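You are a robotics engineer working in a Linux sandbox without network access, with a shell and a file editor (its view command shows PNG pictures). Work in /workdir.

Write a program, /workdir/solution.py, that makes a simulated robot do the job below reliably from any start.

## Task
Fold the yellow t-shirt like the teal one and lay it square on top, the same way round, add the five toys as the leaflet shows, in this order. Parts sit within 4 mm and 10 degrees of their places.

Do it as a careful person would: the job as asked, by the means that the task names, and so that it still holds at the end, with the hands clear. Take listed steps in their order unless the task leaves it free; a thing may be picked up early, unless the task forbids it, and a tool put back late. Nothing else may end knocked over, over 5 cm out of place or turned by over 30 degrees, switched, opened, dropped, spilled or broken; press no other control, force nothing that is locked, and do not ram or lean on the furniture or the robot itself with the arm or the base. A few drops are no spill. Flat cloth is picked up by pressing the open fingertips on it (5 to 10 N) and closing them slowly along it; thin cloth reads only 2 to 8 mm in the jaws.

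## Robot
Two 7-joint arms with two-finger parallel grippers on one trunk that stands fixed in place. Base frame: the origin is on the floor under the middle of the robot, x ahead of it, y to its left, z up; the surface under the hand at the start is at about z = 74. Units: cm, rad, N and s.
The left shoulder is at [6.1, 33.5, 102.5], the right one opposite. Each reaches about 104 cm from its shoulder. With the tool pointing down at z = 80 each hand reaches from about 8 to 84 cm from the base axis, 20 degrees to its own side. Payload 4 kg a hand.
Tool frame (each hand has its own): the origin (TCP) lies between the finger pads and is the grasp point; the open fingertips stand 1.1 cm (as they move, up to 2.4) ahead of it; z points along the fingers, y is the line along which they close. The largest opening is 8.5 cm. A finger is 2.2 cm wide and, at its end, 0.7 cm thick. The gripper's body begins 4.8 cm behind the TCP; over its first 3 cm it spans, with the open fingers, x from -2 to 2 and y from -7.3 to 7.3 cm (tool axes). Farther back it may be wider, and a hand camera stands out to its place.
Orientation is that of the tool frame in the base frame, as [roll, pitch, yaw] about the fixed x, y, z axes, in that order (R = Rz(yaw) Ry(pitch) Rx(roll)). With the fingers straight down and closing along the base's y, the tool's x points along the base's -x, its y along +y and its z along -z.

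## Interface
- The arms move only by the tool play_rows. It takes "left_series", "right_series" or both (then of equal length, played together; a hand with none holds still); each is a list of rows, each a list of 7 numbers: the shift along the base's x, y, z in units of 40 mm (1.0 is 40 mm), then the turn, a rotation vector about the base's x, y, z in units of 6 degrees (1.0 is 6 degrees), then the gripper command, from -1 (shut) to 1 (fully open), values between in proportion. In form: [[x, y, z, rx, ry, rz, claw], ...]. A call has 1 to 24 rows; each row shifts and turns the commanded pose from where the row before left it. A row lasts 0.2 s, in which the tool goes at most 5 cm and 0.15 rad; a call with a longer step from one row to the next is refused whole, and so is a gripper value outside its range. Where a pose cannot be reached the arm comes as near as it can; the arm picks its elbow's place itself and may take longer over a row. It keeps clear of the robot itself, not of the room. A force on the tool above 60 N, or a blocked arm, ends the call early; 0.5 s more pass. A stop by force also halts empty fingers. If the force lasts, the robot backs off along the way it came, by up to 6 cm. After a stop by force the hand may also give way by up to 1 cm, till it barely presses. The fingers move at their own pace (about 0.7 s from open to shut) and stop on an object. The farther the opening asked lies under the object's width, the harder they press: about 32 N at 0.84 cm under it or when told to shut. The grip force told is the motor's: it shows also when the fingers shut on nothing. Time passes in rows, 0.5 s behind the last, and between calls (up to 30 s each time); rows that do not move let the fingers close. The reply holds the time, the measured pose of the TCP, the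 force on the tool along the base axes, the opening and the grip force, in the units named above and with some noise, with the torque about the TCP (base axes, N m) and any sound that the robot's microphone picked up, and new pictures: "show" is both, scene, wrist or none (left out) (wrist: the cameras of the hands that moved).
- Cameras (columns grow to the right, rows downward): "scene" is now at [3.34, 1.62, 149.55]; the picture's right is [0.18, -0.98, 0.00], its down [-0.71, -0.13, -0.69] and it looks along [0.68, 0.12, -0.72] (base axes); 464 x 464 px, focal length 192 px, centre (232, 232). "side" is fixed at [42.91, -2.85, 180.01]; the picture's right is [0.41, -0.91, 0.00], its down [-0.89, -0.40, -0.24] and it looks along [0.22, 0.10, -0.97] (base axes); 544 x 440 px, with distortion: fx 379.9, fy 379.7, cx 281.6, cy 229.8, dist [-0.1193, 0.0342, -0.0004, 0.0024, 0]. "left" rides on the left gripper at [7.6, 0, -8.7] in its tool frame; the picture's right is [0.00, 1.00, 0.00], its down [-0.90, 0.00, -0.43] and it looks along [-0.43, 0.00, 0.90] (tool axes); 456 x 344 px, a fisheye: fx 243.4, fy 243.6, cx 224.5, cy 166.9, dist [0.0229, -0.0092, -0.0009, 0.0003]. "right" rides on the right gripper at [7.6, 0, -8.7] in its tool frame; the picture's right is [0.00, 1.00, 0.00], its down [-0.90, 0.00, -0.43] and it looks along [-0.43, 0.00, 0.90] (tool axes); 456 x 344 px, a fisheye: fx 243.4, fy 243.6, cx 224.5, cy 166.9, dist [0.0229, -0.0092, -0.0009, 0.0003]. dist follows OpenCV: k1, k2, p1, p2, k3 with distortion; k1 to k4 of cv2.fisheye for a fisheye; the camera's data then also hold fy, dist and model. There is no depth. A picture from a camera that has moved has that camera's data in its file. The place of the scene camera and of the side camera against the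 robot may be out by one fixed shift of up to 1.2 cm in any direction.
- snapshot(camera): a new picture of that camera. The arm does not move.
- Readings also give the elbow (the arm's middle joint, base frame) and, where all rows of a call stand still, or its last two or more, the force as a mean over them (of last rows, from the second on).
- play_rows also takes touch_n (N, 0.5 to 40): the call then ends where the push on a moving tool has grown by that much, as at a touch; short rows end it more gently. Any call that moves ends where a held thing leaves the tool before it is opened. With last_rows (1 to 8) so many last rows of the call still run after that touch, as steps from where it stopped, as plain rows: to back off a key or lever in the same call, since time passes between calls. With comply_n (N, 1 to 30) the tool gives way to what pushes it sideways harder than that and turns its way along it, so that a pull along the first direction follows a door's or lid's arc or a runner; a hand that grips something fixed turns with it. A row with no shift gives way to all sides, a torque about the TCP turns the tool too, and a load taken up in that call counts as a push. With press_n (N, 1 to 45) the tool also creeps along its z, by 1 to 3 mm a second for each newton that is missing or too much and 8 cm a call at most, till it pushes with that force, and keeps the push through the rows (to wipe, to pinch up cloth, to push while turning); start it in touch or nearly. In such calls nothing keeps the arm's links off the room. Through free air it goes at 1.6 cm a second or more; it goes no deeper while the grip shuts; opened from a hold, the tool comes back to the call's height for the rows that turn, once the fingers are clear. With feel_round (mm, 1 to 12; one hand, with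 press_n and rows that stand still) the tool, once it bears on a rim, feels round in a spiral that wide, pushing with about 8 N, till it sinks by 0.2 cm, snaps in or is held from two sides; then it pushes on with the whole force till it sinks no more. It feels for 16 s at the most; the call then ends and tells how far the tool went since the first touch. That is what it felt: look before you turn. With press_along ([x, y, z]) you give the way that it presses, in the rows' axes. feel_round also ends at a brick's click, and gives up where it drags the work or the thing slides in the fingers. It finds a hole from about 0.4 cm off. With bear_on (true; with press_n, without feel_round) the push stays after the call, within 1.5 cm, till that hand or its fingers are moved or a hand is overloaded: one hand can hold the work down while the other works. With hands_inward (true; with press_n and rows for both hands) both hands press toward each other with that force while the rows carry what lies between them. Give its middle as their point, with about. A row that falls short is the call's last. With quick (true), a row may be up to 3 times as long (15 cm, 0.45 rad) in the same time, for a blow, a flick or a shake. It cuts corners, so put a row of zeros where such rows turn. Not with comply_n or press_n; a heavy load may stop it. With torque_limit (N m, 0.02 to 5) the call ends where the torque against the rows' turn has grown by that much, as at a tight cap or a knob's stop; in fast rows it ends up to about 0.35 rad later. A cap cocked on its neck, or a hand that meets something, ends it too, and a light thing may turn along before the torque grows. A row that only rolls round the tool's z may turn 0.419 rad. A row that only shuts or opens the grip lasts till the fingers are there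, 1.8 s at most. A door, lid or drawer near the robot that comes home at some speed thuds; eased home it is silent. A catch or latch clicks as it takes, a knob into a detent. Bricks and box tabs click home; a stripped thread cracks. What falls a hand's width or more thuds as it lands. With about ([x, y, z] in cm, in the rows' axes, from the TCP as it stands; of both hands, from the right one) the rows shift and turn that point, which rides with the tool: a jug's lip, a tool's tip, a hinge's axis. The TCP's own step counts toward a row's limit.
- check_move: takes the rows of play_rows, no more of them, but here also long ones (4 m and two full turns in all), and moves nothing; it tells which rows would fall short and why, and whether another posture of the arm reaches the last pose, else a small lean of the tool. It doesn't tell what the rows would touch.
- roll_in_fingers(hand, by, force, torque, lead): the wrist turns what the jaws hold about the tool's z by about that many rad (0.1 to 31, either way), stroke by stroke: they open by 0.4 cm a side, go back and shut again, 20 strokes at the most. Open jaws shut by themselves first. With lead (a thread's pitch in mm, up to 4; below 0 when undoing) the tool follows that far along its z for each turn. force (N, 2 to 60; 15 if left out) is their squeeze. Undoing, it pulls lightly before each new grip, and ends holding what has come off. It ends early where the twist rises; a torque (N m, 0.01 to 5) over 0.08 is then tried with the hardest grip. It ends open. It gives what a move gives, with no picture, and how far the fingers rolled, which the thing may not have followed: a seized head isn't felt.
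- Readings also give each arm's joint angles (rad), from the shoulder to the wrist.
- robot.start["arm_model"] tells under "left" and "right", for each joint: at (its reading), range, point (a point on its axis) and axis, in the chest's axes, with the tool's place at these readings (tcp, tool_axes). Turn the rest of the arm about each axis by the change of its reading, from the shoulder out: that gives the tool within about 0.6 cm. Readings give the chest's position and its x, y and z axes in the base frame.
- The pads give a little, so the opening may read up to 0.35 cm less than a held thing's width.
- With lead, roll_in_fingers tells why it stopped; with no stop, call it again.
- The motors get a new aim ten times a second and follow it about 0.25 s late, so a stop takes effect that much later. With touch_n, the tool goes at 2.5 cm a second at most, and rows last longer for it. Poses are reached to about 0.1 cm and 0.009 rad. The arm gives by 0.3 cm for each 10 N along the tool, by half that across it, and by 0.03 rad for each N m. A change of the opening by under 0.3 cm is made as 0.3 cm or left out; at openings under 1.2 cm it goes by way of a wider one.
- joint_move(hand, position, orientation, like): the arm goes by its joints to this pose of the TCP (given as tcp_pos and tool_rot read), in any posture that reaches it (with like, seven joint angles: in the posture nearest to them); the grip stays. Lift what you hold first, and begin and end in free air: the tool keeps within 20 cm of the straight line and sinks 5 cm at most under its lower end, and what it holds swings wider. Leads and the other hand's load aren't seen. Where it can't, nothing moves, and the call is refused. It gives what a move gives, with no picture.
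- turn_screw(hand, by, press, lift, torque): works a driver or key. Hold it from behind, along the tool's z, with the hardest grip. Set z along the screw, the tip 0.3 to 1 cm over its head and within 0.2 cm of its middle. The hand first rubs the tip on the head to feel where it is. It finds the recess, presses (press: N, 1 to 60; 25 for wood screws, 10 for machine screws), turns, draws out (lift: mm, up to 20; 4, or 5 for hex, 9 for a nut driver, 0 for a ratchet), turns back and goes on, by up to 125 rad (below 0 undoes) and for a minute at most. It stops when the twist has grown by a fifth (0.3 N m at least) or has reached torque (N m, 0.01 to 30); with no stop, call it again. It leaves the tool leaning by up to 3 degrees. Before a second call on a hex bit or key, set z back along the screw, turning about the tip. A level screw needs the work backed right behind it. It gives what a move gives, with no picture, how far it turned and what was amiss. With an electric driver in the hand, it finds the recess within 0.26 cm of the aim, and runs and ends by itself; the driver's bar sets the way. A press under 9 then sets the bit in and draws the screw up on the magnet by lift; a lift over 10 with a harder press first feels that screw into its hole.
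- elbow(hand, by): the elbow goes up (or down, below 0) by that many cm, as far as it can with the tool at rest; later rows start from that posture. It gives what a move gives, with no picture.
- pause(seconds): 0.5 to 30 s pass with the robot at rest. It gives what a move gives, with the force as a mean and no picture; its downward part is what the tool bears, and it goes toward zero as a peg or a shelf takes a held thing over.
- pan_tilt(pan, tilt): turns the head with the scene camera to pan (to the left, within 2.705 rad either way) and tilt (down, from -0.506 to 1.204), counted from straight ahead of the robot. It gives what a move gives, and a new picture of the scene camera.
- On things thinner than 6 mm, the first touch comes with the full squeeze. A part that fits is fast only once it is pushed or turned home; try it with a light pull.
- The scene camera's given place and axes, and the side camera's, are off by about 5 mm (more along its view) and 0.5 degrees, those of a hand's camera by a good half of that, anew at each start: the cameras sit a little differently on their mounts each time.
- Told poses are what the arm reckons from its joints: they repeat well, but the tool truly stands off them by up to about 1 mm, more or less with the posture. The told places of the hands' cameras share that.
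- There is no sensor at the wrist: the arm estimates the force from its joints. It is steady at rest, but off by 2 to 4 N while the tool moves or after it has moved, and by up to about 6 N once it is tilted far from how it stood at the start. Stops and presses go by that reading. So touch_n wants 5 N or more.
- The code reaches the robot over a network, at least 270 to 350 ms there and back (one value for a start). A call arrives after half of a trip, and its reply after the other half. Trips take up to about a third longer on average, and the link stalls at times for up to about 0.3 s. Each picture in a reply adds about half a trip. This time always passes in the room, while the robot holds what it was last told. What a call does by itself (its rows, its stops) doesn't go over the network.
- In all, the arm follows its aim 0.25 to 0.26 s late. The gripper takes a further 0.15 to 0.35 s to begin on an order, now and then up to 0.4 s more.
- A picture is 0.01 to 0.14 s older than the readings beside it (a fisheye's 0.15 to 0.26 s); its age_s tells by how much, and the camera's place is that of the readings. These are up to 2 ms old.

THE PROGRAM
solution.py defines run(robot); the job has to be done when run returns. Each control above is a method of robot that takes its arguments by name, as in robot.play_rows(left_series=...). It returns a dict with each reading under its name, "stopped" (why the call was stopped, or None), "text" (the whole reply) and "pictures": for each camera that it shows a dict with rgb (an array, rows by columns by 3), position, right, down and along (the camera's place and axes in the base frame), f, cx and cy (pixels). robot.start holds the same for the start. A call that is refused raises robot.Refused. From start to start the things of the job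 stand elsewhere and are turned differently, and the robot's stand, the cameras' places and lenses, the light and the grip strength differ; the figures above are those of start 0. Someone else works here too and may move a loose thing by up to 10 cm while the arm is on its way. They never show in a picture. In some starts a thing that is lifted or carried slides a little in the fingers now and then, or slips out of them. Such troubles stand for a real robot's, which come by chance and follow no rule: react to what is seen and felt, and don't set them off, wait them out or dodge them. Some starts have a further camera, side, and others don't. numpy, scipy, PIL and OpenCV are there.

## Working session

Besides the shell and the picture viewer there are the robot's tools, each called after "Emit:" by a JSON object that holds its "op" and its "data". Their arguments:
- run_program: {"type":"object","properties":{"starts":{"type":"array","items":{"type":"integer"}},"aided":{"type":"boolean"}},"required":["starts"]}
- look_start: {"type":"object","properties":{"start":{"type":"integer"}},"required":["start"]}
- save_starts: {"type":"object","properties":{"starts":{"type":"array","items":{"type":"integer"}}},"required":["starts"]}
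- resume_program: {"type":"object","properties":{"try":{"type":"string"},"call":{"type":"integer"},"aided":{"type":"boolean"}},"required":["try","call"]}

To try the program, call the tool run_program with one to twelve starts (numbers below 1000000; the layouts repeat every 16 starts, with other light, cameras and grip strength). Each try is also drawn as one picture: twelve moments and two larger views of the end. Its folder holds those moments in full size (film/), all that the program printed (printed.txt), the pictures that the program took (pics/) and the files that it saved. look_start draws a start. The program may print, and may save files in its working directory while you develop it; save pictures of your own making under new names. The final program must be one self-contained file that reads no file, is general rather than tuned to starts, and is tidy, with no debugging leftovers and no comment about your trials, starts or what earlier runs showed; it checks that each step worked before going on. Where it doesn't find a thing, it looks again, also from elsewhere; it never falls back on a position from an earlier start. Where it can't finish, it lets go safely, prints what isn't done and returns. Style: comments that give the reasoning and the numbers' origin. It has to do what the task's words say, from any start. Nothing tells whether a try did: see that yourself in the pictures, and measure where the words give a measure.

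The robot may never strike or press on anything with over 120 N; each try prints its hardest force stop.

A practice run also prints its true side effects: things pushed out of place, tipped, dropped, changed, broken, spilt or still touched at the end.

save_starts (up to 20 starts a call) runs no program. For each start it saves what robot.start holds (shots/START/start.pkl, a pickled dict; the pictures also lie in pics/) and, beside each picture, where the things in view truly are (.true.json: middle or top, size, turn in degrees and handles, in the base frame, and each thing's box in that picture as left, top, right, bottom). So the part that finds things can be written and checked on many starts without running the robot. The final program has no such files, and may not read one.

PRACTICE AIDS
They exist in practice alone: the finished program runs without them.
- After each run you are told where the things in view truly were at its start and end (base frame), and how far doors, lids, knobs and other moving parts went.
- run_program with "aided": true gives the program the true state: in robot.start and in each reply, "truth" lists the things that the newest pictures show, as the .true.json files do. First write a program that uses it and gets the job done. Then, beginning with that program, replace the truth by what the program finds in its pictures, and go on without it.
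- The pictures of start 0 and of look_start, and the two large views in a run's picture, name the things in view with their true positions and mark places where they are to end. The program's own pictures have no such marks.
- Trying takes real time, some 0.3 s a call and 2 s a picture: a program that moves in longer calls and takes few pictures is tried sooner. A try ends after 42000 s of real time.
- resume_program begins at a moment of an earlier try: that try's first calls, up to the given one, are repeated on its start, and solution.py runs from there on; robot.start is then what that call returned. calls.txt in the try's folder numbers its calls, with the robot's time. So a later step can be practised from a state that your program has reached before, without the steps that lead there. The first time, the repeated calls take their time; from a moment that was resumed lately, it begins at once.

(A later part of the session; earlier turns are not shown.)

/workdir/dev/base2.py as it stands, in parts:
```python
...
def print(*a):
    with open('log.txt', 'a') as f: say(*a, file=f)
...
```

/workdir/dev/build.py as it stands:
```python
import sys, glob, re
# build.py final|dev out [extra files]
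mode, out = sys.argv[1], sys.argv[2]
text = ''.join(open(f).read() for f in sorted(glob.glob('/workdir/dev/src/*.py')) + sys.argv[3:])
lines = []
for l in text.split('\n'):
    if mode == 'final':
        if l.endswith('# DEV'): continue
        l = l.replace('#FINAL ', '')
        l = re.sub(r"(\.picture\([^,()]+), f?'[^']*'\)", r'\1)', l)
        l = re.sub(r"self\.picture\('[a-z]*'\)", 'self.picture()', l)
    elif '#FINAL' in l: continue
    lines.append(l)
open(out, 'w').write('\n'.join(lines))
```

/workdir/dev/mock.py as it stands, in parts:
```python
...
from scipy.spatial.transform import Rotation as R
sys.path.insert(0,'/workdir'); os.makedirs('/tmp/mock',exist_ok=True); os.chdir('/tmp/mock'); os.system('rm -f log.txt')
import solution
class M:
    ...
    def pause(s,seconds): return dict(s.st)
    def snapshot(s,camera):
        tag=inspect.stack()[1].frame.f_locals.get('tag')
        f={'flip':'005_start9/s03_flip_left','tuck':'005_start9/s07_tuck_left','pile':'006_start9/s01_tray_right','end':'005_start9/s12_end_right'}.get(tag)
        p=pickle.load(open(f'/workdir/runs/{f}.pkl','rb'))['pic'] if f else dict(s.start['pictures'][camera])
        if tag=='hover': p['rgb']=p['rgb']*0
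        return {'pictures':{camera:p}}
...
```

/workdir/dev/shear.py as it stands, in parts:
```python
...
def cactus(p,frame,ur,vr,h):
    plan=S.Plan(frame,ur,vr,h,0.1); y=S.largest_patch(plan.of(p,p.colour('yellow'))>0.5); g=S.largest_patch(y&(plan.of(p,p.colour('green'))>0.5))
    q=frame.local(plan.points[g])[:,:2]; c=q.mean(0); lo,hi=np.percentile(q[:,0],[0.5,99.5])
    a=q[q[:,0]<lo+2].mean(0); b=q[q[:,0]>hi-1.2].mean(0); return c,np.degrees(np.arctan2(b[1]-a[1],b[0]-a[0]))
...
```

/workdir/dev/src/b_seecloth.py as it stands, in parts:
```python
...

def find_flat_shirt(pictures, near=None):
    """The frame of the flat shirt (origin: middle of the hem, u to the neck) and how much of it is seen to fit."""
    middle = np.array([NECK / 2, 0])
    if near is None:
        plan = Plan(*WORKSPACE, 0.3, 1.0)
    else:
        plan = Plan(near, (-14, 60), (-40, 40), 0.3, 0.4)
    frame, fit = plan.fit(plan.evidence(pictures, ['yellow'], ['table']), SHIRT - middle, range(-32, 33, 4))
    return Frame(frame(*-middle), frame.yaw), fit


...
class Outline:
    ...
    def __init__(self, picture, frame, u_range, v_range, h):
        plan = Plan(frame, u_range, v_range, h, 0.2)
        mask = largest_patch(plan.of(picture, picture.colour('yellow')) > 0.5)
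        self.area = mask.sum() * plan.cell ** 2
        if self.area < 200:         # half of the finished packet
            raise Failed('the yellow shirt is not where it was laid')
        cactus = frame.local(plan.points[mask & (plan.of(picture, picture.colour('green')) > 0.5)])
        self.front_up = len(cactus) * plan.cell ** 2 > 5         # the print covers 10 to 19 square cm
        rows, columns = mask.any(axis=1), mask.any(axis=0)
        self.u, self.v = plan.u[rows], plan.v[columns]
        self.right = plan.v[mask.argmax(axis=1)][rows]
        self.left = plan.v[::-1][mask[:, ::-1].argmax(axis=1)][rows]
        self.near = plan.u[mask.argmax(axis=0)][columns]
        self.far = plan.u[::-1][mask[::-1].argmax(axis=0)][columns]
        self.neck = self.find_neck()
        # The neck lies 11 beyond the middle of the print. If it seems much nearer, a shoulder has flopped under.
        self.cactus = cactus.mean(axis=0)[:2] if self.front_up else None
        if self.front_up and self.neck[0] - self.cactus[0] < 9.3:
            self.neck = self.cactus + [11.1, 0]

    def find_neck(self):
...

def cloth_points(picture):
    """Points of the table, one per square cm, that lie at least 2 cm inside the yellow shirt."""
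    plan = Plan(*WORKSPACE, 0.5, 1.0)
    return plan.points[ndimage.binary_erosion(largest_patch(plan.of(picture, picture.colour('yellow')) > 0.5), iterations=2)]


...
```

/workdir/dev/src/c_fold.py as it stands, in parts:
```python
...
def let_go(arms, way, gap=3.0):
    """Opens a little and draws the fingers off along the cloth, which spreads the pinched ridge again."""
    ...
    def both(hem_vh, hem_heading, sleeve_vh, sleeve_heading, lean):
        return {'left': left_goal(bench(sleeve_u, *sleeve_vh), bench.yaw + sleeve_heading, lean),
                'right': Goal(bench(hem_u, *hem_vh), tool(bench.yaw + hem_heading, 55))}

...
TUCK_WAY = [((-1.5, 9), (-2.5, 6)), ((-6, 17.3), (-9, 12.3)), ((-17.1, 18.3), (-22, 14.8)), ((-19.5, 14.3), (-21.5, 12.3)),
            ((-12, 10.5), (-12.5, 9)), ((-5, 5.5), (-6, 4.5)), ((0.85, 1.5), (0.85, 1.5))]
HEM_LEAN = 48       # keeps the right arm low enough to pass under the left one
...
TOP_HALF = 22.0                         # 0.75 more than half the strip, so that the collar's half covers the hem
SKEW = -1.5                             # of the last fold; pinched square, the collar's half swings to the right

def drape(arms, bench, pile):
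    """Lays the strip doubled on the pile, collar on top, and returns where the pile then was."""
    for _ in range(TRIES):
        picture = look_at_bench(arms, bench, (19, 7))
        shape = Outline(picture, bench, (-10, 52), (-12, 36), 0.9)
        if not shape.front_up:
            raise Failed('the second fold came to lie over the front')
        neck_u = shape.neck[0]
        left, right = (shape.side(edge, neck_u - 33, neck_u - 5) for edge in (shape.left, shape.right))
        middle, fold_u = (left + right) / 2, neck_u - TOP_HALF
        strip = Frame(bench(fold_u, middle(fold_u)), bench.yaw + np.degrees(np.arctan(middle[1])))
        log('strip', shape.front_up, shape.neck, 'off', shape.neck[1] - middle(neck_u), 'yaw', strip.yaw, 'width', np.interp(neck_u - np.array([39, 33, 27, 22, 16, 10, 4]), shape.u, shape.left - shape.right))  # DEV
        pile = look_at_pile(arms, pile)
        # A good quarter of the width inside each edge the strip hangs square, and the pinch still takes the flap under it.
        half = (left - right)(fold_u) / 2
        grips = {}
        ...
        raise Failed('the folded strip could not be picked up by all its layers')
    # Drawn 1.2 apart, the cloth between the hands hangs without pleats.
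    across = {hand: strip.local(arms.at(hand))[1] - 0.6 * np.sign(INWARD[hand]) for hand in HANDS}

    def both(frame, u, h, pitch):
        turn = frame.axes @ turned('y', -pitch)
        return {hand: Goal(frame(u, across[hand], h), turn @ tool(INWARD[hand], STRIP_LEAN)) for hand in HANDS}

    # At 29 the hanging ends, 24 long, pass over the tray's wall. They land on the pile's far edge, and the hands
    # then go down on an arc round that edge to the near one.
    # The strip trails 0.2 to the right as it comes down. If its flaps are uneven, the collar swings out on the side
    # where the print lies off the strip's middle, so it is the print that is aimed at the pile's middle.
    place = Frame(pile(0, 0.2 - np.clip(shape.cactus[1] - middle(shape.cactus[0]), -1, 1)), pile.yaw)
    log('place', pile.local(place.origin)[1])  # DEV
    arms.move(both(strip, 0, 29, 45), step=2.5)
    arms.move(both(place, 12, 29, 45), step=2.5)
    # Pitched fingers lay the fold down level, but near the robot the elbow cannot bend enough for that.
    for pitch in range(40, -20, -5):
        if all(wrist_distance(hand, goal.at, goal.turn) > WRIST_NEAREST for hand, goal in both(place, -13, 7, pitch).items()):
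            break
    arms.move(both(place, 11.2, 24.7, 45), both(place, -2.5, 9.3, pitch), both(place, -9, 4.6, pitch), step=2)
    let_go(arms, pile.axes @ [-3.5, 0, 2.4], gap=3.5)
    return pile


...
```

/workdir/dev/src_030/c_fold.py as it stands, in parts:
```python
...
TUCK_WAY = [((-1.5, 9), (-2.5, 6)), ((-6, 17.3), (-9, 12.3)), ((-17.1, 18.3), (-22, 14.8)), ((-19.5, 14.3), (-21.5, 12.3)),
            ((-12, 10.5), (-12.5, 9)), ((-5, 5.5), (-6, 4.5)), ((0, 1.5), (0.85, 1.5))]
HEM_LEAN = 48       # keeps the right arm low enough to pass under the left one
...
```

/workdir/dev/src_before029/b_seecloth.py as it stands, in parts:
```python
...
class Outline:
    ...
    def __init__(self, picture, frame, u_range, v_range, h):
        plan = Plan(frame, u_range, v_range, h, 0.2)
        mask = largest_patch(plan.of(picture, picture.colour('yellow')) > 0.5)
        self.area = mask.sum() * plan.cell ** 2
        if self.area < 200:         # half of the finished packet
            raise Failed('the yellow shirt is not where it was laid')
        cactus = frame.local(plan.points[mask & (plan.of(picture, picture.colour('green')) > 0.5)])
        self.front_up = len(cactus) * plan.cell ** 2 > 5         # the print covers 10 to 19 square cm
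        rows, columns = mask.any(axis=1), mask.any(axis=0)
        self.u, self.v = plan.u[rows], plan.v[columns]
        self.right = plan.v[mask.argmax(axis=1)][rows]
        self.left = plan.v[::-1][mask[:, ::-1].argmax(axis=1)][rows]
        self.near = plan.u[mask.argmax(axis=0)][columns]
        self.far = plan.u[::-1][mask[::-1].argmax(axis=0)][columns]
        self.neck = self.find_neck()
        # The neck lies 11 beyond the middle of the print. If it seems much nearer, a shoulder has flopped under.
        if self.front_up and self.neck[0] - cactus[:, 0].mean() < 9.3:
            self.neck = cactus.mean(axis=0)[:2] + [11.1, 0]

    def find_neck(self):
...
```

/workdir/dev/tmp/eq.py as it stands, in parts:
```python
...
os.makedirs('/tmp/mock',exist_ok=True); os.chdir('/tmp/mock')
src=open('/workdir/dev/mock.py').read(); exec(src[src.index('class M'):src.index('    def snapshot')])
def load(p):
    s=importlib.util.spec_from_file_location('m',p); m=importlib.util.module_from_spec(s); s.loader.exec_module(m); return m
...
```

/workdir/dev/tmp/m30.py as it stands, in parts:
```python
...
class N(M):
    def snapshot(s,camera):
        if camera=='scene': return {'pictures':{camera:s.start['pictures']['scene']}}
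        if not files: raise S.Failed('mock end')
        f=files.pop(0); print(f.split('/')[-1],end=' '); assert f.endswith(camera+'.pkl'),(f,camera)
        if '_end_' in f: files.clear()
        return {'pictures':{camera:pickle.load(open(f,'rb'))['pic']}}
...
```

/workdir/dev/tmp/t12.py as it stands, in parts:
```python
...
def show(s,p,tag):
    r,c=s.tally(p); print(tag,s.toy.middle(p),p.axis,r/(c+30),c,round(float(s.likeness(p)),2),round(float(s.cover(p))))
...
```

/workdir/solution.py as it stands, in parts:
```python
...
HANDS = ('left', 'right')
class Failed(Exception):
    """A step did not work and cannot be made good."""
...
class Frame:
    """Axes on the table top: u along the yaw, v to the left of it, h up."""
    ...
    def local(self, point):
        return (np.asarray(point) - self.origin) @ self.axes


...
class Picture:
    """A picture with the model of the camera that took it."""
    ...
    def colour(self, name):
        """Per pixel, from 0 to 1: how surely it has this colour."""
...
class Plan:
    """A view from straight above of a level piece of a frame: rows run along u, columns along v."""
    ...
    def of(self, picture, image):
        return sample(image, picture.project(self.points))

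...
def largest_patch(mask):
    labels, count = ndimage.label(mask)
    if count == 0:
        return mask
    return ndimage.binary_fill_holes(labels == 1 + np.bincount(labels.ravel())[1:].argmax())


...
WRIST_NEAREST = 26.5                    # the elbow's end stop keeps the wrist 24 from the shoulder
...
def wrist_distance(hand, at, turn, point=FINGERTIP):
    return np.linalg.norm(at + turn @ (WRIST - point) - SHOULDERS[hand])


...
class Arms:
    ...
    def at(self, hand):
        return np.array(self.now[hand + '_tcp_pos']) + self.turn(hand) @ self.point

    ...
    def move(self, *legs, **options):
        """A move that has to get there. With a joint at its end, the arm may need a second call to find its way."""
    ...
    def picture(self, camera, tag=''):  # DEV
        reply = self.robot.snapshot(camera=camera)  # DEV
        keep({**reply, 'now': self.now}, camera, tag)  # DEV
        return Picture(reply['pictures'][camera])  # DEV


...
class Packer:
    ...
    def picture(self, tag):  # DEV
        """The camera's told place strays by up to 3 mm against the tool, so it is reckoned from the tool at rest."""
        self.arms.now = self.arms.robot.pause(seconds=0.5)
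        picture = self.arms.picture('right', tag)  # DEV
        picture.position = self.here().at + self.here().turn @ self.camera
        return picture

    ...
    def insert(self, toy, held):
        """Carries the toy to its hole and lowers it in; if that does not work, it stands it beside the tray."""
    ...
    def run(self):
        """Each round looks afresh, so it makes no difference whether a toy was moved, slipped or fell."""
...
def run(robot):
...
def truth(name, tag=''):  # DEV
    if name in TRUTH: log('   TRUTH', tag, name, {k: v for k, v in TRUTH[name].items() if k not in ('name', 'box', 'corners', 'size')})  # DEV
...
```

```bash
cd /workdir && python3 - <<'E'
p='dev/src/c_fold.py'
s=open(p).read()
s=s.replace("((0.85, 1.5), (0.85, 1.5))]","((0, 1.5), (0.85, 1.5))]")
s=s.replace("""        if not shape.front_up:
            raise Failed('the second fold came to lie over the front')
""","")
a=s.index("    # At 29 the hanging ends, 24 long"); b=s.index("    let_go(arms, pile.axes @ [-3.5, 0, 2.4], gap=3.5)")
s=s[:a]+"""    place = Frame(pile(0, 0.4), pile.yaw + 1.5)     # the strip trails to the right as it comes down, 0.7 at the collar
    # Pitched fingers lay the fold down level, but near the robot the elbow cannot bend enough for that.
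    for pitch in range(40, -20, -5):
        if all(wrist_distance(hand, goal.at, goal.turn) > WRIST_NEAREST for hand, goal in both(place, -13, 7, pitch).items()):
            break
    # At 29 the hanging ends, 24 long, pass over the tray's wall. They land on the pile's far edge, and the hands
    # then go down on an arc round that edge to the near one.
    way = [(12, 29, 45), (11.2, 24.7, 45), (-2.5, 9.3, pitch), (-9, 4.6, pitch)]

    def lay(place):
        arms.move(both(place, *way[0]), step=2.5)
        arms.move(*(both(place, *point) for point in way[1:]), step=2)

    arms.move(both(strip, 0, 29, 45), step=2.5)
    lay(place)
    # If the collar has swung out, the strip is lifted the way it came and laid once more, with its far end brought
    # back by three quarters of that; the rest is uneven flaps, which no placing cures.
    off = collar_offset([arms.picture(hand, 'lay') for hand in HANDS], pile)
    log('offset', off); truth('yellow t-shirt', 'lay'); truth('folded teal t-shirt', 'lay')  # DEV
    if abs(off) > RELAY:
        arms.move(*(both(place, *point) for point in way[-2::-1]), step=2)
        lay(Frame(place(0, -0.5 * off), place.yaw - np.degrees(0.25 * off / 11)))
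        log('offset', collar_offset([arms.picture(hand, 'relay') for hand in HANDS], pile)); truth('yellow t-shirt', 'relay')  # DEV
"""+s[b:]
s=s.replace("SKEW = -1.5 ","RELAY = 0.3\nSKEW = -1.5 ")
open(p,'w').write(s)
p='dev/src/b_seecloth.py'
s=open(p).read()
s=s.replace("""        self.cactus = cactus.mean(axis=0)[:2] if self.front_up else None
        if self.front_up and self.neck[0] - self.cactus[0] < 9.3:
            self.neck = self.cactus + [11.1, 0]
""","""        if self.front_up and self.neck[0] - cactus[:, 0].mean() < 9.3:
            self.neck = cactus.mean(axis=0)[:2] + [11.1, 0]
""")
s=s.replace('''def cloth_points(picture):''','''def collar_offset(pictures, pile):
    """How far left of the pile's middle the collar lies while the hands still hold the fold; 0 if that does not show.

    The collar hangs over the far edge, out of their view, so this goes by the print. The two cameras look from
    opposite sides, which cancels an error in the height, 5, that the print is taken to lie at.
    """
    plan = Plan(pile, (-7, 9), (-8, 8), 5.0, 0.2)
    prints = [largest_patch(plan.of(picture, picture.colour('green')) > 0.5) for picture in pictures]
    if min(mask.sum() for mask in prints) * plan.cell ** 2 < 5:
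        return 0.0
    # The collar is half as far again from the fold as the print, and the print leans a little to the right.
    return 1.2 * np.mean([plan.v[mask.nonzero()[1]].mean() for mask in prints]) - 0.6


def cloth_points(picture):''')
open(p,'w').write(s)
E
python3 dev/build.py dev solution.py dev/x_39.py && python3 - <<'E'
import sys,glob,pickle,re; sys.path.insert(0,'/workdir'); import solution as S
for d in sorted(glob.glob('/workdir/runs/037_*')):
    log=open(d+'/log.txt').read(); pl=re.findall(r"pile \[\s*([-\d.]+)\s+([-\d.]+)\s+[\d.]+\s*\] (\S+)",log)[-1]; pile=S.Frame((float(pl[0]),float(pl[1])),float(pl[2]))
    D=[pickle.load(open(f,'rb')) for f in sorted(glob.glob(d+'/s0*_lay_[lr]*.pkl'))]
    print(d[-3:],round(S.collar_offset([S.Picture(x['pic']) for x in D],pile),2),round(pile.local({x['name']:x for x in D[0]['truth']}['yellow t-shirt']['neck'])[1],2))
E
cat > /tmp/m40.py <<'E'
import sys,pickle,glob,os,numpy as np
from scipy.spatial.transform import Rotation as R
os.makedirs('/tmp/mock',exist_ok=True); os.chdir('/tmp/mock'); sys.path.insert(0,'/workdir')
src=open('/workdir/dev/mock.py').read(); exec(src[src.index('class M'):src.index('    def snapshot')])
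import solution as S
files=[f for f in sorted(glob.glob('/workdir/runs/037_start221/s0*.pkl')) if 'hang' not in f and 'scene' not in f]
lay=[f for f in files if '_lay_' in f]
if hasattr(S,'log'): files=files[:-1]+lay+files[-1:]
class N(M):
    def snapshot(s,camera):
        if camera=='scene': return {'pictures':{camera:s.start['pictures']['scene']}}
        if not files: raise S.Failed('mock end')
        f=files.pop(0); print(f.split('/')[-1],end=' '); assert f.endswith(camera+'.pkl'),(f,camera)
        return {'pictures':{camera:pickle.load(open(f,'rb'))['pic']}}
r=N(); r.start=pickle.load(open(f'/workdir/shots/13/start.pkl','rb')); r.st={k:v for k,v in r.start.items() if k!='pictures'}
S.run(r)
E
rm -f /tmp/mock/*; timeout 300 python3 /tmp/m40.py; tail -8 /tmp/mock/log.txt | cut -c1-200; tail -14 /tmp/mock/joints.txt | cut -c1-200; cp /tmp/m40.py /tmp/rg*.py dev/tmp/
```

```text
221 -1.59 -2.45
285 0.79 0.5
289 -1.03 -1.05
291 0.57 0.3
297 -1.44 -0.94
299 -0.13 0.17
300 -0.86 -0.31
301 -1.72 -2.3
302 -1.76 -1.2
317 0.49 0.7
s001_pile_right.pkl s002_bench_left.pkl s003_hover_left.pkl s004_hover_right.pkl s005_laid_left.pkl s006_bench_left.pkl s007_hover_left.pkl s008_hover_right.pkl s009_bench_left.pkl s010_pile_right.pkl s011_hover_left.pkl s012_hover_right.pkl s016_lay_left.pkl s017_lay_right.pkl s016_lay_left.pkl s017_lay_right.pkl s019_end_right.pkl []
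  bare 0 of 506
shut t=77.80000000000003 real=1 l [64.1 33.9 74.4] 0.6 0.0 r [64.2 27.6 74.4] 0.6 0.0
offset -1.63
offset -1.63
laid t=100.4 real=1 l [41.2  6.8 78.6] 0.6 0.0 r [41.7 -0.6 78.6] 0.6 0.0
pat t=110.80000000000001 real=1 l [55.5 12.5 76.8] 4.0 0.0 r [55.5 -6.9 76.8] 4.0 0.0
[0.0, 0.0, 0.0] [0.0, 0.0, 0.0]
packet True [ 0.35 -1.25 -0.65  0.15] {'an edge is off by': 1.25, 'its size is off by': 1.1, 'its collar is off the middle by': 2.4, 'a part sticks out by': 0.74}
79.40000000000002 4 l [64.1, 34.7, 79.4] [-0.1, 0.58, -0.73, 1.44, 0.39, 1.28, 2.48] [28.0, 36.0, 138.0] [0.0, 0.0, 0.0] r [64.3, 26.9, 79.4] [-0.88, 0.64, -1.58, 1.6, 0.64, 1.56, 2.43] [21.0, -53.0, 
82.40000000000002 11 l [62.2, 35.2, 104.8] [-0.1, 0.58, -0.73, 1.44, 0.39, 1.28, 2.48] [28.0, 36.0, 138.0] [0.0, 0.0, 0.0] r [62.6, 26.2, 104.8] [-0.88, 0.64, -1.58, 1.6, 0.64, 1.56, 2.43] [21.0, -53.
85.60000000000002 12 l [60.6, 7.7, 104.8] [-0.1, 0.58, -0.73, 1.44, 0.39, 1.28, 2.48] [28.0, 36.0, 138.0] [0.0, 0.0, 0.0] r [60.8, -1.3, 104.8] [-0.88, 0.64, -1.58, 1.6, 0.64, 1.56, 2.43] [21.0, -53.0
90.20000000000002 19 l [40.9, 7.1, 81.1] [-0.1, 0.58, -0.73, 1.44, 0.39, 1.28, 2.48] [28.0, 36.0, 138.0] [0.0, 0.0, 0.0] r [41.2, -1.9, 81.1] [-0.88, 0.64, -1.58, 1.6, 0.64, 1.56, 2.43] [21.0, -53.0, 
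94.80000000000001 19 l [60.6, 7.7, 104.8] [-0.1, 0.58, -0.73, 1.44, 0.39, 1.28, 2.48] [28.0, 36.0, 138.0] [0.0, 0.0, 0.0] r [60.8, -1.3, 104.8] [-0.88, 0.64, -1.58, 1.6, 0.64, 1.56, 2.43] [21.0, -53.0
95.80000000000001 1 l [60.4, 8.9, 104.8] [-0.1, 0.58, -0.73, 1.44, 0.39, 1.28, 2.48] [28.0, 36.0, 138.0] [0.0, 0.0, 0.0] r [61.0, -0.1, 104.8] [-0.88, 0.64, -1.58, 1.6, 0.64, 1.56, 2.43] [21.0, -53.0,
100.4 19 l [40.8, 7.6, 81.1] [-0.1, 0.58, -0.73, 1.44, 0.39, 1.28, 2.48] [28.0, 36.0, 138.0] [0.0, 0.0, 0.0] r [41.4, -1.4, 81.1] [-0.88, 0.64, -1.58, 1.6, 0.64, 1.56, 2.43] [21.0, -53.0, 137.0] [0.0,
102.60000000000001 7 l [37.3, 7.6, 90.5] [-0.1, 0.58, -0.73, 1.44, 0.39, 1.28, 2.48] [28.0, 36.0, 138.0] [0.0, 0.0, 0.0] r [37.9, -1.5, 90.5] [-0.88, 0.64, -1.58, 1.6, 0.64, 1.56, 2.43] [21.0, -53.0, 
104.60000000000001 6 r [55.5, -10.1, 90.6] [-0.88, 0.64, -1.58, 1.6, 0.64, 1.56, 2.43] [21.0, -53.0, 137.0] [0.0, 0.0, 0.0] 
106.60000000000001 6 l [55.4, 15.7, 90.6] [-0.1, 0.58, -0.73, 1.44, 0.39, 1.28, 2.48] [28.0, 36.0, 138.0] [0.0, 0.0, 0.0] 
108.4 5 l [55.4, 15.7, 81.1] [-0.1, 0.58, -0.73, 1.44, 0.39, 1.28, 2.48] [28.0, 36.0, 138.0] [0.0, 0.0, 0.0] r [55.5, -10.1, 81.1] [-0.88, 0.64, -1.58, 1.6, 0.64, 1.56, 2.43] [21.0, -53.0, 137.0] [0.0
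110.80000000000001 8 l [55.5, 12.4, 79.4] [-0.1, 0.58, -0.73, 1.44, 0.39, 1.28, 2.48] [28.0, 36.0, 138.0] [0.0, 0.0, 0.0] r [55.5, -6.8, 79.4] [-0.88, 0.64, -1.58, 1.6, 0.64, 1.56, 2.43] [21.0, -53.0,
113.60000000000001 10 l [55.4, 15.7, 90.6] [-0.1, 0.58, -0.73, 1.44, 0.39, 1.28, 2.48] [28.0, 36.0, 138.0] [0.0, 0.0, 0.0] r [55.5, -10.1, 90.6] [-0.88, 0.64, -1.58, 1.6, 0.64, 1.56, 2.43] [21.0, -53.
117.00000000000001 13 l [45.2, 38.9, 101.6] [-0.1, 0.58, -0.73, 1.44, 0.39, 1.28, 2.48] [28.0, 36.0, 138.0] [0.0, 0.0, 0.0] r [46.6, 2.8, 97.7] [-0.88, 0.64, -1.58, 1.6, 0.64, 1.56, 2.43] [21.0, -53.0
```

Emit:
{"op": "run_program", "data": {"starts": [221,275,285,286,289,293,297,299,300,301,302,317], "aided": true}}

```text
start 221: the program ran to its end; ended at 182 s after 71 calls; force stops 0; side effects: none; picture: runs/040_start221/film.png
truly, at the start (base frame, cm): yellow t-shirt middle [59.9, 46.6, 74.2], its own corners (two of the hem, then the upper outer ends) [[37.0, 29.6, 74.2], [36.5, 62.9, 74.2], [71.0, 72.0, 74.3], [71.7, 21.6, 74.3]], the middle of its top edge [80.2, 46.9, 74.2], 100% lying open; bubble bottle middle [72.1, -35.1, 78.6], turned -16.0 degrees; kaleidoscope middle [52.8, -26.3, 79.2], turned -175.0 degrees; dough tub middle [38.7, -28.2, 77.3], turned -15.0 degrees; sidewalk chalk middle [35.4, -34.0, 78.5], turned 68.0 degrees; bead tube middle [59.8, -30.8, 77.9], turned 9.0 degrees; folded teal t-shirt middle [49.9, 2.7, 75.4], turned -90.0 degrees; gift tray middle [50.0, -0.5, 75.8], turned -90.0 degrees; gift tray leaflet middle [82.0, -7.7, 87.3], turned -108.0 degrees
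truly, at the end (base frame, cm): yellow t-shirt middle [49.6, 2.8, 77.9], its own corners (two of the hem, then the upper outer ends) [[56.9, 3.1, 77.1], [59.0, -1.6, 77.7], [53.2, 3.2, 77.4], [56.9, -1.3, 79.0]], the middle of its top edge [60.8, 1.8, 76.6], 25% lying open; bubble bottle middle [72.1, -35.1, 78.6], turned -16.0 degrees; kaleidoscope middle [52.8, -26.3, 79.2], turned -175.0 degrees; dough tub middle [38.7, -28.2, 77.3], turned -15.0 degrees; sidewalk chalk middle [35.4, -34.0, 78.5], turned 68.0 degrees; bead tube middle [59.8, -30.8, 77.9], turned 9.0 degrees; folded teal t-shirt middle [49.9, 2.7, 75.4], turned -90.0 degrees; gift tray middle [50.0, -0.5, 75.8], turned -90.0 degrees; gift tray leaflet middle [82.0, -7.7, 87.3], turned -108.0 degrees
[]

start 275: the program ran to its end; ended at 191 s after 75 calls; force stops 0; side effects: none; picture: runs/040_start275/film.png
truly, at the start (base frame, cm): yellow t-shirt middle [67.3, 39.9, 74.2], its own corners (two of the hem, then the upper outer ends) [[45.5, 21.4, 74.2], [42.9, 54.6, 74.2], [76.8, 65.9, 74.3], [80.7, 15.6, 74.3]], the middle of its top edge [87.5, 41.4, 74.2], 100% lying open; bubble bottle middle [60.3, -37.1, 78.6], turned 83.0 degrees; kaleidoscope middle [53.8, -25.4, 79.2], turned -126.0 degrees; dough tub middle [47.9, -36.4, 77.3], turned -126.0 degrees; sidewalk chalk middle [60.3, -25.9, 78.5], turned -13.0 degrees; bead tube middle [43.6, -27.6, 77.9], turned -107.0 degrees; folded teal t-shirt middle [54.9, -2.3, 75.4], turned -90.0 degrees; gift tray middle [55.0, -5.5, 75.8], turned -90.0 degrees; smoke stack middle [74.0, -64.5, 75.5], turned -90.0 degrees
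truly, at the end (base frame, cm): yellow t-shirt middle [53.5, -1.9, 77.8], its own corners (two of the hem, then the upper outer ends) [[61.4, -1.8, 77.2], [62.2, -9.1, 77.5], [57.2, 1.5, 78.6], [61.3, -5.8, 77.1]], the middle of its top edge [65.2, -2.5, 76.6], 28% lying open; bubble bottle middle [60.3, -37.1, 78.6], turned 83.0 degrees; kaleidoscope middle [53.8, -25.4, 79.2], turned -126.0 degrees; dough tub middle [47.9, -36.4, 77.3], turned -126.0 degrees; sidewalk chalk middle [60.3, -25.9, 78.5], turned -13.0 degrees; bead tube middle [43.6, -27.6, 77.9], turned -107.0 degrees; folded teal t-shirt middle [54.9, -2.3, 75.4], turned -90.0 degrees; gift tray middle [55.0, -5.5, 75.8], turned -90.0 degrees; gift tray leaflet middle [92.8, -10.5, 87.3], turned -88.0 degrees
['a part sticks out by 1.5 cm']

start 285: the program ran to its end; ended at 189 s after 71 calls; force stops 0; side effects: none; picture: runs/040_start285/film.png
truly, at the start (base frame, cm): yellow t-shirt middle [59.9, 46.6, 74.2], its own corners (two of the hem, then the upper outer ends) [[37.0, 29.6, 74.2], [36.5, 62.9, 74.2], [71.0, 72.0, 74.3], [71.7, 21.6, 74.3]], the middle of its top edge [80.2, 46.9, 74.2], 100% lying open; bubble bottle middle [72.1, -35.1, 78.6], turned -16.0 degrees; kaleidoscope middle [52.8, -26.3, 79.2], turned -175.0 degrees; dough tub middle [38.7, -28.2, 77.3], turned -15.0 degrees; sidewalk chalk middle [35.4, -34.0, 78.5], turned 68.0 degrees; bead tube middle [59.8, -30.8, 77.9], turned 9.0 degrees; folded teal t-shirt middle [49.9, 2.7, 75.4], turned -90.0 degrees; gift tray middle [50.0, -0.5, 75.8], turned -90.0 degrees
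truly, at the end (base frame, cm): yellow t-shirt middle [48.5, 2.3, 77.9], its own corners (two of the hem, then the upper outer ends) [[55.5, 2.3, 77.9], [56.7, -4.3, 78.5], [52.6, 4.4, 78.5], [55.9, -1.6, 78.7]], the middle of its top edge [59.5, 2.4, 76.6], 27% lying open; bubble bottle middle [72.1, -35.1, 78.6], turned -16.0 degrees; kaleidoscope middle [52.8, -26.3, 79.2], turned -175.0 degrees; dough tub middle [38.7, -28.2, 77.3], turned -15.0 degrees; sidewalk chalk middle [35.4, -34.0, 78.5], turned 68.0 degrees; bead tube middle [59.8, -30.8, 77.9], turned 9.0 degrees; folded teal t-shirt middle [49.9, 2.7, 75.4], turned -90.0 degrees; gift tray middle [50.0, -0.5, 75.8], turned -90.0 degrees; gift tray leaflet middle [82.0, -7.7, 87.3], turned -108.0 degrees
[]

start 286: the program ran to its end; ended at 175 s after 65 calls; force stops 0; side effects: none; picture: runs/040_start286/film.png
truly, at the start (base frame, cm): yellow t-shirt middle [58.8, 33.3, 74.2], its own corners (two of the hem, then the upper outer ends) [[38.1, 13.6, 74.2], [33.6, 46.6, 74.2], [66.8, 59.8, 74.3], [73.6, 9.8, 74.3]], the middle of its top edge [78.9, 36.0, 74.2], 100% lying open; bubble bottle middle [58.5, -50.2, 78.6], turned -57.0 degrees; kaleidoscope middle [61.1, -36.1, 79.2], turned -2.0 degrees; dough tub middle [41.4, -36.5, 77.3], turned 140.0 degrees; sidewalk chalk middle [34.9, -37.6, 78.5], turned 15.0 degrees; bead tube middle [50.1, -44.9, 77.9], turned 120.0 degrees; smoke stack middle [69.0, -74.5, 75.5], turned -90.0 degrees; folded teal t-shirt middle [49.9, -12.3, 75.4], turned -90.0 degrees; engine boiler middle [62.0, -81.8, 76.7], turned -84.0 degrees; engine cab middle [70.0, -82.5, 76.3], turned -98.0 degrees; gift tray middle [50.0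, -15.5, 75.8], turned -90.0 degrees; blue wagon middle [79.0, -81.9, 75.5], turned -94.0 degrees; gift tray leaflet middle [82.6, -24.3, 87.3], turned -99.0 degrees
truly, at the end (base frame, cm): yellow t-shirt middle [49.2, -12.0, 77.9], its own corners (two of the hem, then the upper outer ends) [[55.0, -11.4, 77.9], [57.3, -17.7, 77.2], [52.7, -8.3, 78.9], [58.0, -16.4, 77.0]], the middle of its top edge [61.4, -12.8, 76.5], 28% lying open; bubble bottle middle [58.5, -50.2, 78.6], turned -57.0 degrees; kaleidoscope middle [61.1, -36.1, 79.2], turned -2.0 degrees; dough tub middle [41.4, -36.5, 77.3], turned 140.0 degrees; sidewalk chalk middle [34.9, -37.6, 78.5], turned 15.0 degrees; bead tube middle [50.1, -44.9, 77.9], turned 120.0 degrees; folded teal t-shirt middle [49.9, -12.3, 75.4], turned -90.0 degrees; gift tray middle [50.0, -15.5, 75.8], turned -90.0 degrees; gift tray leaflet middle [82.6, -24.3, 87.3], turned -99.0 degrees
[]

start 289: the program ran to its end; ended at 187 s after 70 calls; force stops 0; side effects: none; picture: runs/040_start289/film.png
truly, at the start (base frame, cm): yellow t-shirt middle [68.3, 42.2, 74.2], its own corners (two of the hem, then the upper outer ends) [[48.4, 21.8, 74.2], [42.6, 54.6, 74.2], [75.2, 69.1, 74.3], [84.0, 19.3, 74.3]], the middle of its top edge [88.3, 45.7, 74.2], 100% lying open; bubble bottle middle [49.7, -26.0, 78.6], turned -110.0 degrees; kaleidoscope middle [56.4, -28.3, 79.2], turned 142.0 degrees; dough tub middle [55.9, -39.9, 77.3], turned -32.0 degrees; sidewalk chalk middle [44.0, -27.5, 78.5], turned -125.0 degrees; bead tube middle [38.9, -38.1, 77.9], turned -78.0 degrees; folded teal t-shirt middle [54.9, -2.3, 75.4], turned -90.0 degrees; gift tray middle [55.0, -5.5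, 75.8], turned -90.0 degrees
truly, at the end (base frame, cm): yellow t-shirt middle [53.7, -2.4, 77.7], its own corners (two of the hem, then the upper outer ends) [[60.1, -0.2, 76.9], [60.9, -6.8, 76.8], [60.1, 1.2, 77.4], [60.5, -3.0, 77.4]], the middle of its top edge [66.3, -2.9, 76.6], 31% lying open; bubble bottle middle [49.7, -26.0, 78.6], turned -110.0 degrees; kaleidoscope middle [56.4, -28.3, 79.2], turned 142.0 degrees; dough tub middle [55.9, -39.9, 77.3], turned -32.0 degrees; sidewalk chalk middle [44.0, -27.5, 78.5], turned -125.0 degrees; bead tube middle [38.9, -38.1, 77.9], turned -78.0 degrees; folded teal t-shirt middle [54.9, -2.3, 75.4], turned -90.0 degrees; gift tray middle [55.0, -5.5, 75.8], turned -90.0 degrees; gift tray leaflet middle [87.0, -12.3, 87.3], turned -101.0 degrees
[]

start 293: the program ran to its end; ended at 186 s after 70 calls; force stops 0; side effects: none; picture: runs/040_start293/film.png
truly, at the start (base frame, cm): yellow t-shirt middle [72.8, 36.1, 74.2], its own corners (two of the hem, then the upper outer ends) [[50.2, 18.8, 74.2], [49.1, 52.0, 74.2], [83.5, 61.7, 74.3], [85.1, 11.3, 74.3]], the middle of its top edge [93.1, 36.8, 74.2], 100% lying open; bubble bottle middle [75.5, -45.8, 78.6], turned 70.0 degrees; kaleidoscope middle [46.2, -46.8, 79.2], turned 7.0 degrees; dough tub middle [58.5, -46.2, 77.3], turned 87.0 degrees; sidewalk chalk middle [54.5, -39.2, 78.5], turned -77.0 degrees; bead tube middle [73.0, -38.0, 77.9], turned 54.0 degrees; folded teal t-shirt middle [59.9, -12.3, 75.4], turned -90.0 degrees; gift tray middle [60.0, -15.5, 75.8], turned -90.0 degrees
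truly, at the end (base frame, cm): yellow t-shirt middle [59.4, -12.4, 77.9], its own corners (two of the hem, then the upper outer ends) [[66.3, -12.4, 76.9], [67.9, -17.5, 76.7], [65.0, -9.5, 78.1], [66.7, -16.6, 78.5]], the middle of its top edge [71.2, -11.7, 76.6], 29% lying open; bubble bottle middle [75.5, -45.8, 78.6], turned 70.0 degrees; kaleidoscope middle [46.2, -46.8, 79.2], turned 7.0 degrees; dough tub middle [58.5, -46.2, 77.3], turned 87.0 degrees; sidewalk chalk middle [54.5, -39.2, 78.5], turned -77.0 degrees; bead tube middle [73.0, -38.0, 77.9], turned 54.0 degrees; folded teal t-shirt middle [59.9, -12.3, 75.4], turned -90.0 degrees; gift tray middle [60.0, -15.5, 75.8], turned -90.0 degrees; gift tray leaflet middle [90.3, -21.0, 87.3], turned -92.0 degrees
[]

start 297: the program ran to its end; ended at 184 s after 70 calls; force stops 0; side effects: none; picture: runs/040_start297/film.png
truly, at the start (base frame, cm): yellow t-shirt middle [73.8, 36.0, 74.2], its own corners (two of the hem, then the upper outer ends) [[50.2, 20.0, 74.2], [51.1, 53.3, 74.2], [86.0, 60.9, 74.3], [84.5, 10.5, 74.3]], the middle of its top edge [94.1, 35.4, 74.2], 100% lying open; bubble bottle middle [50.0, -30.4, 78.6], turned 4.0 degrees; kaleidoscope middle [59.1, -33.3, 79.2], turned 80.0 degrees; dough tub middle [64.9, -41.5, 77.3], turned -106.0 degrees; sidewalk chalk middle [72.1, -37.7, 78.5], turned -121.0 degrees; bead tube middle [79.3, -43.6, 77.9], turned -14.0 degrees; folded teal t-shirt middle [59.9, -7.3, 75.4], turned -90.0 degrees; gift tray middle [60.0, -10.5, 75.8], turned -90.0 degrees
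truly, at the end (base frame, cm): yellow t-shirt middle [58.8, -6.7, 77.9], its own corners (two of the hem, then the upper outer ends) [[64.9, -7.9, 77.3], [65.3, -14.8, 77.4], [62.2, -4.8, 77.4], [67.5, -9.5, 76.7]], the middle of its top edge [71.1, -6.9, 76.6], 28% lying open; bubble bottle middle [50.0, -30.4, 78.6], turned 4.0 degrees; kaleidoscope middle [59.1, -33.3, 79.2], turned 80.0 degrees; dough tub middle [64.9, -41.5, 77.3], turned -106.0 degrees; sidewalk chalk middle [72.1, -37.7, 78.5], turned -121.0 degrees; bead tube middle [79.3, -43.6, 77.9], turned -14.0 degrees; folded teal t-shirt middle [59.9, -7.3, 75.4], turned -90.0 degrees; gift tray middle [60.0, -10.5, 75.8], turned -90.0 degrees; gift tray leaflet middle [91.7, -16.9, 87.3], turned -84.0 degrees
[]

start 299: the program ran to its end; ended at 191 s after 70 calls; force stops 0; side effects: none; picture: runs/040_start299/film.png
truly, at the start (base frame, cm): yellow t-shirt middle [75.4, 28.4, 74.2], its own corners (two of the hem, then the upper outer ends) [[51.4, 13.0, 74.2], [53.1, 46.2, 74.2], [88.2, 53.0, 74.3], [85.6, 2.6, 74.3]], the middle of its top edge [95.7, 27.3, 74.2], 100% lying open; bubble bottle middle [51.1, -45.7, 78.6], turned -57.0 degrees; kaleidoscope middle [71.0, -46.6, 79.2], turned 56.0 degrees; dough tub middle [60.4, -43.6, 77.3], turned -53.0 degrees; sidewalk chalk middle [50.8, -52.1, 78.5], turned -1.0 degrees; bead tube middle [67.7, -55.6, 77.9], turned 83.0 degrees; gift tray middle [65.0, -20.5, 75.8], turned -90.0 degrees; folded teal t-shirt middle [64.9, -17.3, 75.4], turned -90.0 degrees
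truly, at the end (base frame, cm): yellow t-shirt middle [63.9, -17.1, 77.9], its own corners (two of the hem, then the upper outer ends) [[70.7, -14.9, 77.3], [72.5, -20.8, 77.2], [67.4, -14.7, 78.3], [71.6, -19.5, 77.2]], the middle of its top edge [75.6, -17.7, 76.6], 29% lying open; bubble bottle middle [51.1, -45.7, 78.6], turned -57.0 degrees; kaleidoscope middle [71.0, -46.6, 79.2], turned 56.0 degrees; dough tub middle [60.4, -43.6, 77.3], turned -53.0 degrees; sidewalk chalk middle [50.8, -52.1, 78.5], turned -1.0 degrees; bead tube middle [67.7, -55.6, 77.9], turned 83.0 degrees; folded teal t-shirt middle [64.9, -17.3, 75.4], turned -90.0 degrees; gift tray middle [65.0, -20.5, 75.8], turned -90.0 degrees; gift tray leaflet middle [97.3, -28.3, 87.3], turned -74.0 degrees
[]

start 300: the program ran to its end; ended at 190 s after 70 calls; force stops 0; side effects: none; picture: runs/040_start300/film.png
truly, at the start (base frame, cm): yellow t-shirt middle [56.4, 43.8, 74.2], its own corners (two of the hem, then the upper outer ends) [[32.2, 28.7, 74.2], [34.4, 61.9, 74.2], [69.5, 68.2, 74.3], [66.2, 17.9, 74.3]], the middle of its top edge [76.6, 42.4, 74.2], 100% lying open; bubble bottle middle [36.9, -30.4, 78.6], turned 52.0 degrees; kaleidoscope middle [43.7, -30.7, 79.2], turned -13.0 degrees; dough tub middle [63.3, -26.4, 77.3], turned -156.0 degrees; sidewalk chalk middle [59.1, -33.3, 78.5], turned 97.0 degrees; bead tube middle [53.4, -26.1, 77.9], turned -117.0 degrees; folded teal t-shirt middle [49.9, -2.3, 75.4], turned -90.0 degrees; gift tray middle [50.0, -5.5, 75.8], turned -90.0 degrees; gift tray leaflet middle [83.8, -14.6, 87.3], turned -102.0 degrees
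truly, at the end (base frame, cm): yellow t-shirt middle [48.7, -1.8, 77.9], its own corners (two of the hem, then the upper outer ends) [[54.7, -1.3, 77.7], [57.3, -5.8, 77.1], [52.1, 2.3, 77.6], [57.7, -4.6, 77.3]], the middle of its top edge [60.8, -3.3, 76.6], 28% lying open; bubble bottle middle [36.9, -30.4, 78.6], turned 52.0 degrees; kaleidoscope middle [43.7, -30.7, 79.2], turned -13.0 degrees; dough tub middle [63.3, -26.4, 77.3], turned -156.0 degrees; sidewalk chalk middle [59.1, -33.3, 78.5], turned 97.0 degrees; bead tube middle [53.4, -26.1, 77.9], turned -117.0 degrees; folded teal t-shirt middle [49.9, -2.3, 75.4], turned -90.0 degrees; gift tray middle [50.0, -5.5, 75.8], turned -90.0 degrees; gift tray leaflet middle [83.8, -14.6, 87.3], turned -102.0 degrees
['a part sticks out by 1.6 cm']

start 301: the program ran to its end; ended at 188 s after 71 calls; force stops 0; side effects: none; picture: runs/040_start301/film.png
truly, at the start (base frame, cm): yellow t-shirt middle [59.9, 46.6, 74.2], its own corners (two of the hem, then the upper outer ends) [[37.0, 29.6, 74.2], [36.5, 62.9, 74.2], [71.0, 72.0, 74.3], [71.7, 21.6, 74.3]], the middle of its top edge [80.2, 46.9, 74.2], 100% lying open; bubble bottle middle [72.1, -35.1, 78.6], turned -16.0 degrees; kaleidoscope middle [52.8, -26.3, 79.2], turned -175.0 degrees; dough tub middle [38.7, -28.2, 77.3], turned -15.0 degrees; sidewalk chalk middle [35.4, -34.0, 78.5], turned 68.0 degrees; bead tube middle [59.8, -30.8, 77.9], turned 9.0 degrees; folded teal t-shirt middle [49.9, 2.7, 75.4], turned -90.0 degrees; gift tray middle [50.0, -0.5, 75.8], turned -90.0 degrees; gift tray leaflet middle [82.0, -7.7, 87.3], turned -108.0 degrees
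truly, at the end (base frame, cm): yellow t-shirt middle [48.7, 3.2, 77.8], its own corners (two of the hem, then the upper outer ends) [[55.5, 6.3, 76.9], [56.0, -5.2, 77.4], [53.0, 6.9, 77.4], [56.4, 2.5, 77.0]], the middle of its top edge [61.0, 1.7, 76.7], 30% lying open; bubble bottle middle [72.1, -35.1, 78.6], turned -16.0 degrees; kaleidoscope middle [52.8, -26.3, 79.2], turned -175.0 degrees; dough tub middle [38.7, -28.2, 77.3], turned -15.0 degrees; sidewalk chalk middle [35.4, -34.0, 78.5], turned 68.0 degrees; bead tube middle [59.8, -30.8, 77.9], turned 9.0 degrees; folded teal t-shirt middle [49.9, 2.7, 75.4], turned -90.0 degrees; gift tray middle [50.0, -0.5, 75.8], turned -90.0 degrees; gift tray leaflet middle [82.0, -7.7, 87.3], turned -108.0 degrees
[]

start 302: the program ran to its end; ended at 168 s after 65 calls; force stops 0; side effects: none; picture: runs/040_start302/film.png
truly, at the start (base frame, cm): yellow t-shirt middle [58.8, 33.3, 74.2], its own corners (two of the hem, then the upper outer ends) [[38.1, 13.6, 74.2], [33.6, 46.6, 74.2], [66.8, 59.8, 74.3], [73.6, 9.8, 74.3]], the middle of its top edge [78.9, 36.0, 74.2], 100% lying open; bubble bottle middle [58.5, -50.2, 78.6], turned -57.0 degrees; kaleidoscope middle [61.1, -36.1, 79.2], turned -2.0 degrees; dough tub middle [41.4, -36.5, 77.3], turned 140.0 degrees; sidewalk chalk middle [34.9, -37.6, 78.5], turned 15.0 degrees; bead tube middle [50.1, -44.9, 77.9], turned 120.0 degrees; smoke stack middle [69.0, -74.5, 75.5], turned -90.0 degrees; engine boiler middle [62.0, -81.8, 76.7], turned -84.0 degrees; folded teal t-shirt middle [49.9, -12.3, 75.4], turned -90.0 degrees; engine cab middle [70.0, -82.5, 76.3], turned -98.0 degrees; gift tray middle [50.0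, -15.5, 75.8], turned -90.0 degrees; blue wagon middle [79.0, -81.9, 75.5], turned -94.0 degrees
truly, at the end (base frame, cm): yellow t-shirt middle [48.9, -12.1, 78.1], its own corners (two of the hem, then the upper outer ends) [[55.8, -8.6, 77.6], [57.3, -18.0, 77.2], [52.8, -11.9, 77.7], [56.7, -16.2, 77.8]], the middle of its top edge [60.1, -11.7, 76.6], 26% lying open; bubble bottle middle [58.5, -50.2, 78.6], turned -57.0 degrees; kaleidoscope middle [61.1, -36.1, 79.2], turned -2.0 degrees; dough tub middle [41.4, -36.5, 77.3], turned 140.0 degrees; sidewalk chalk middle [34.9, -37.6, 78.5], turned 15.0 degrees; bead tube middle [50.1, -44.9, 77.9], turned 120.0 degrees; folded teal t-shirt middle [49.9, -12.3, 75.4], turned -90.0 degrees; gift tray middle [50.0, -15.5, 75.8], turned -90.0 degrees; gift tray leaflet middle [82.6, -24.3, 87.3], turned -99.0 degrees
[]

start 317: the program ran to its end; ended at 183 s after 71 calls; force stops 0; side effects: none; picture: runs/040_start317/film.png
truly, at the start (base frame, cm): yellow t-shirt middle [59.9, 46.6, 74.2], its own corners (two of the hem, then the upper outer ends) [[37.0, 29.6, 74.2], [36.5, 62.9, 74.2], [71.0, 72.0, 74.3], [71.7, 21.6, 74.3]], the middle of its top edge [80.2, 46.9, 74.2], 100% lying open; bubble bottle middle [72.1, -35.1, 78.6], turned -16.0 degrees; kaleidoscope middle [52.8, -26.3, 79.2], turned -175.0 degrees; dough tub middle [38.7, -28.2, 77.3], turned -15.0 degrees; sidewalk chalk middle [35.4, -34.0, 78.5], turned 68.0 degrees; bead tube middle [59.8, -30.8, 77.9], turned 9.0 degrees; folded teal t-shirt middle [49.9, 2.7, 75.4], turned -90.0 degrees; gift tray middle [50.0, -0.5, 75.8], turned -90.0 degrees
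truly, at the end (base frame, cm): yellow t-shirt middle [49.5, 3.4, 77.9], its own corners (two of the hem, then the upper outer ends) [[56.3, 5.1, 77.2], [58.9, -1.6, 77.2], [54.0, 6.3, 78.7], [57.8, 1.9, 77.6]], the middle of its top edge [61.1, 3.2, 76.6], 29% lying open; bubble bottle middle [72.1, -35.1, 78.6], turned -16.0 degrees; kaleidoscope middle [52.8, -26.3, 79.2], turned -175.0 degrees; dough tub middle [38.7, -28.2, 77.3], turned -15.0 degrees; sidewalk chalk middle [35.4, -34.0, 78.5], turned 68.0 degrees; bead tube middle [59.8, -30.8, 77.9], turned 9.0 degrees; folded teal t-shirt middle [49.9, 2.7, 75.4], turned -90.0 degrees; gift tray middle [50.0, -0.5, 75.8], turned -90.0 degrees; gift tray leaflet middle [82.0, -7.7, 87.3], turned -108.0 degrees
[]
```

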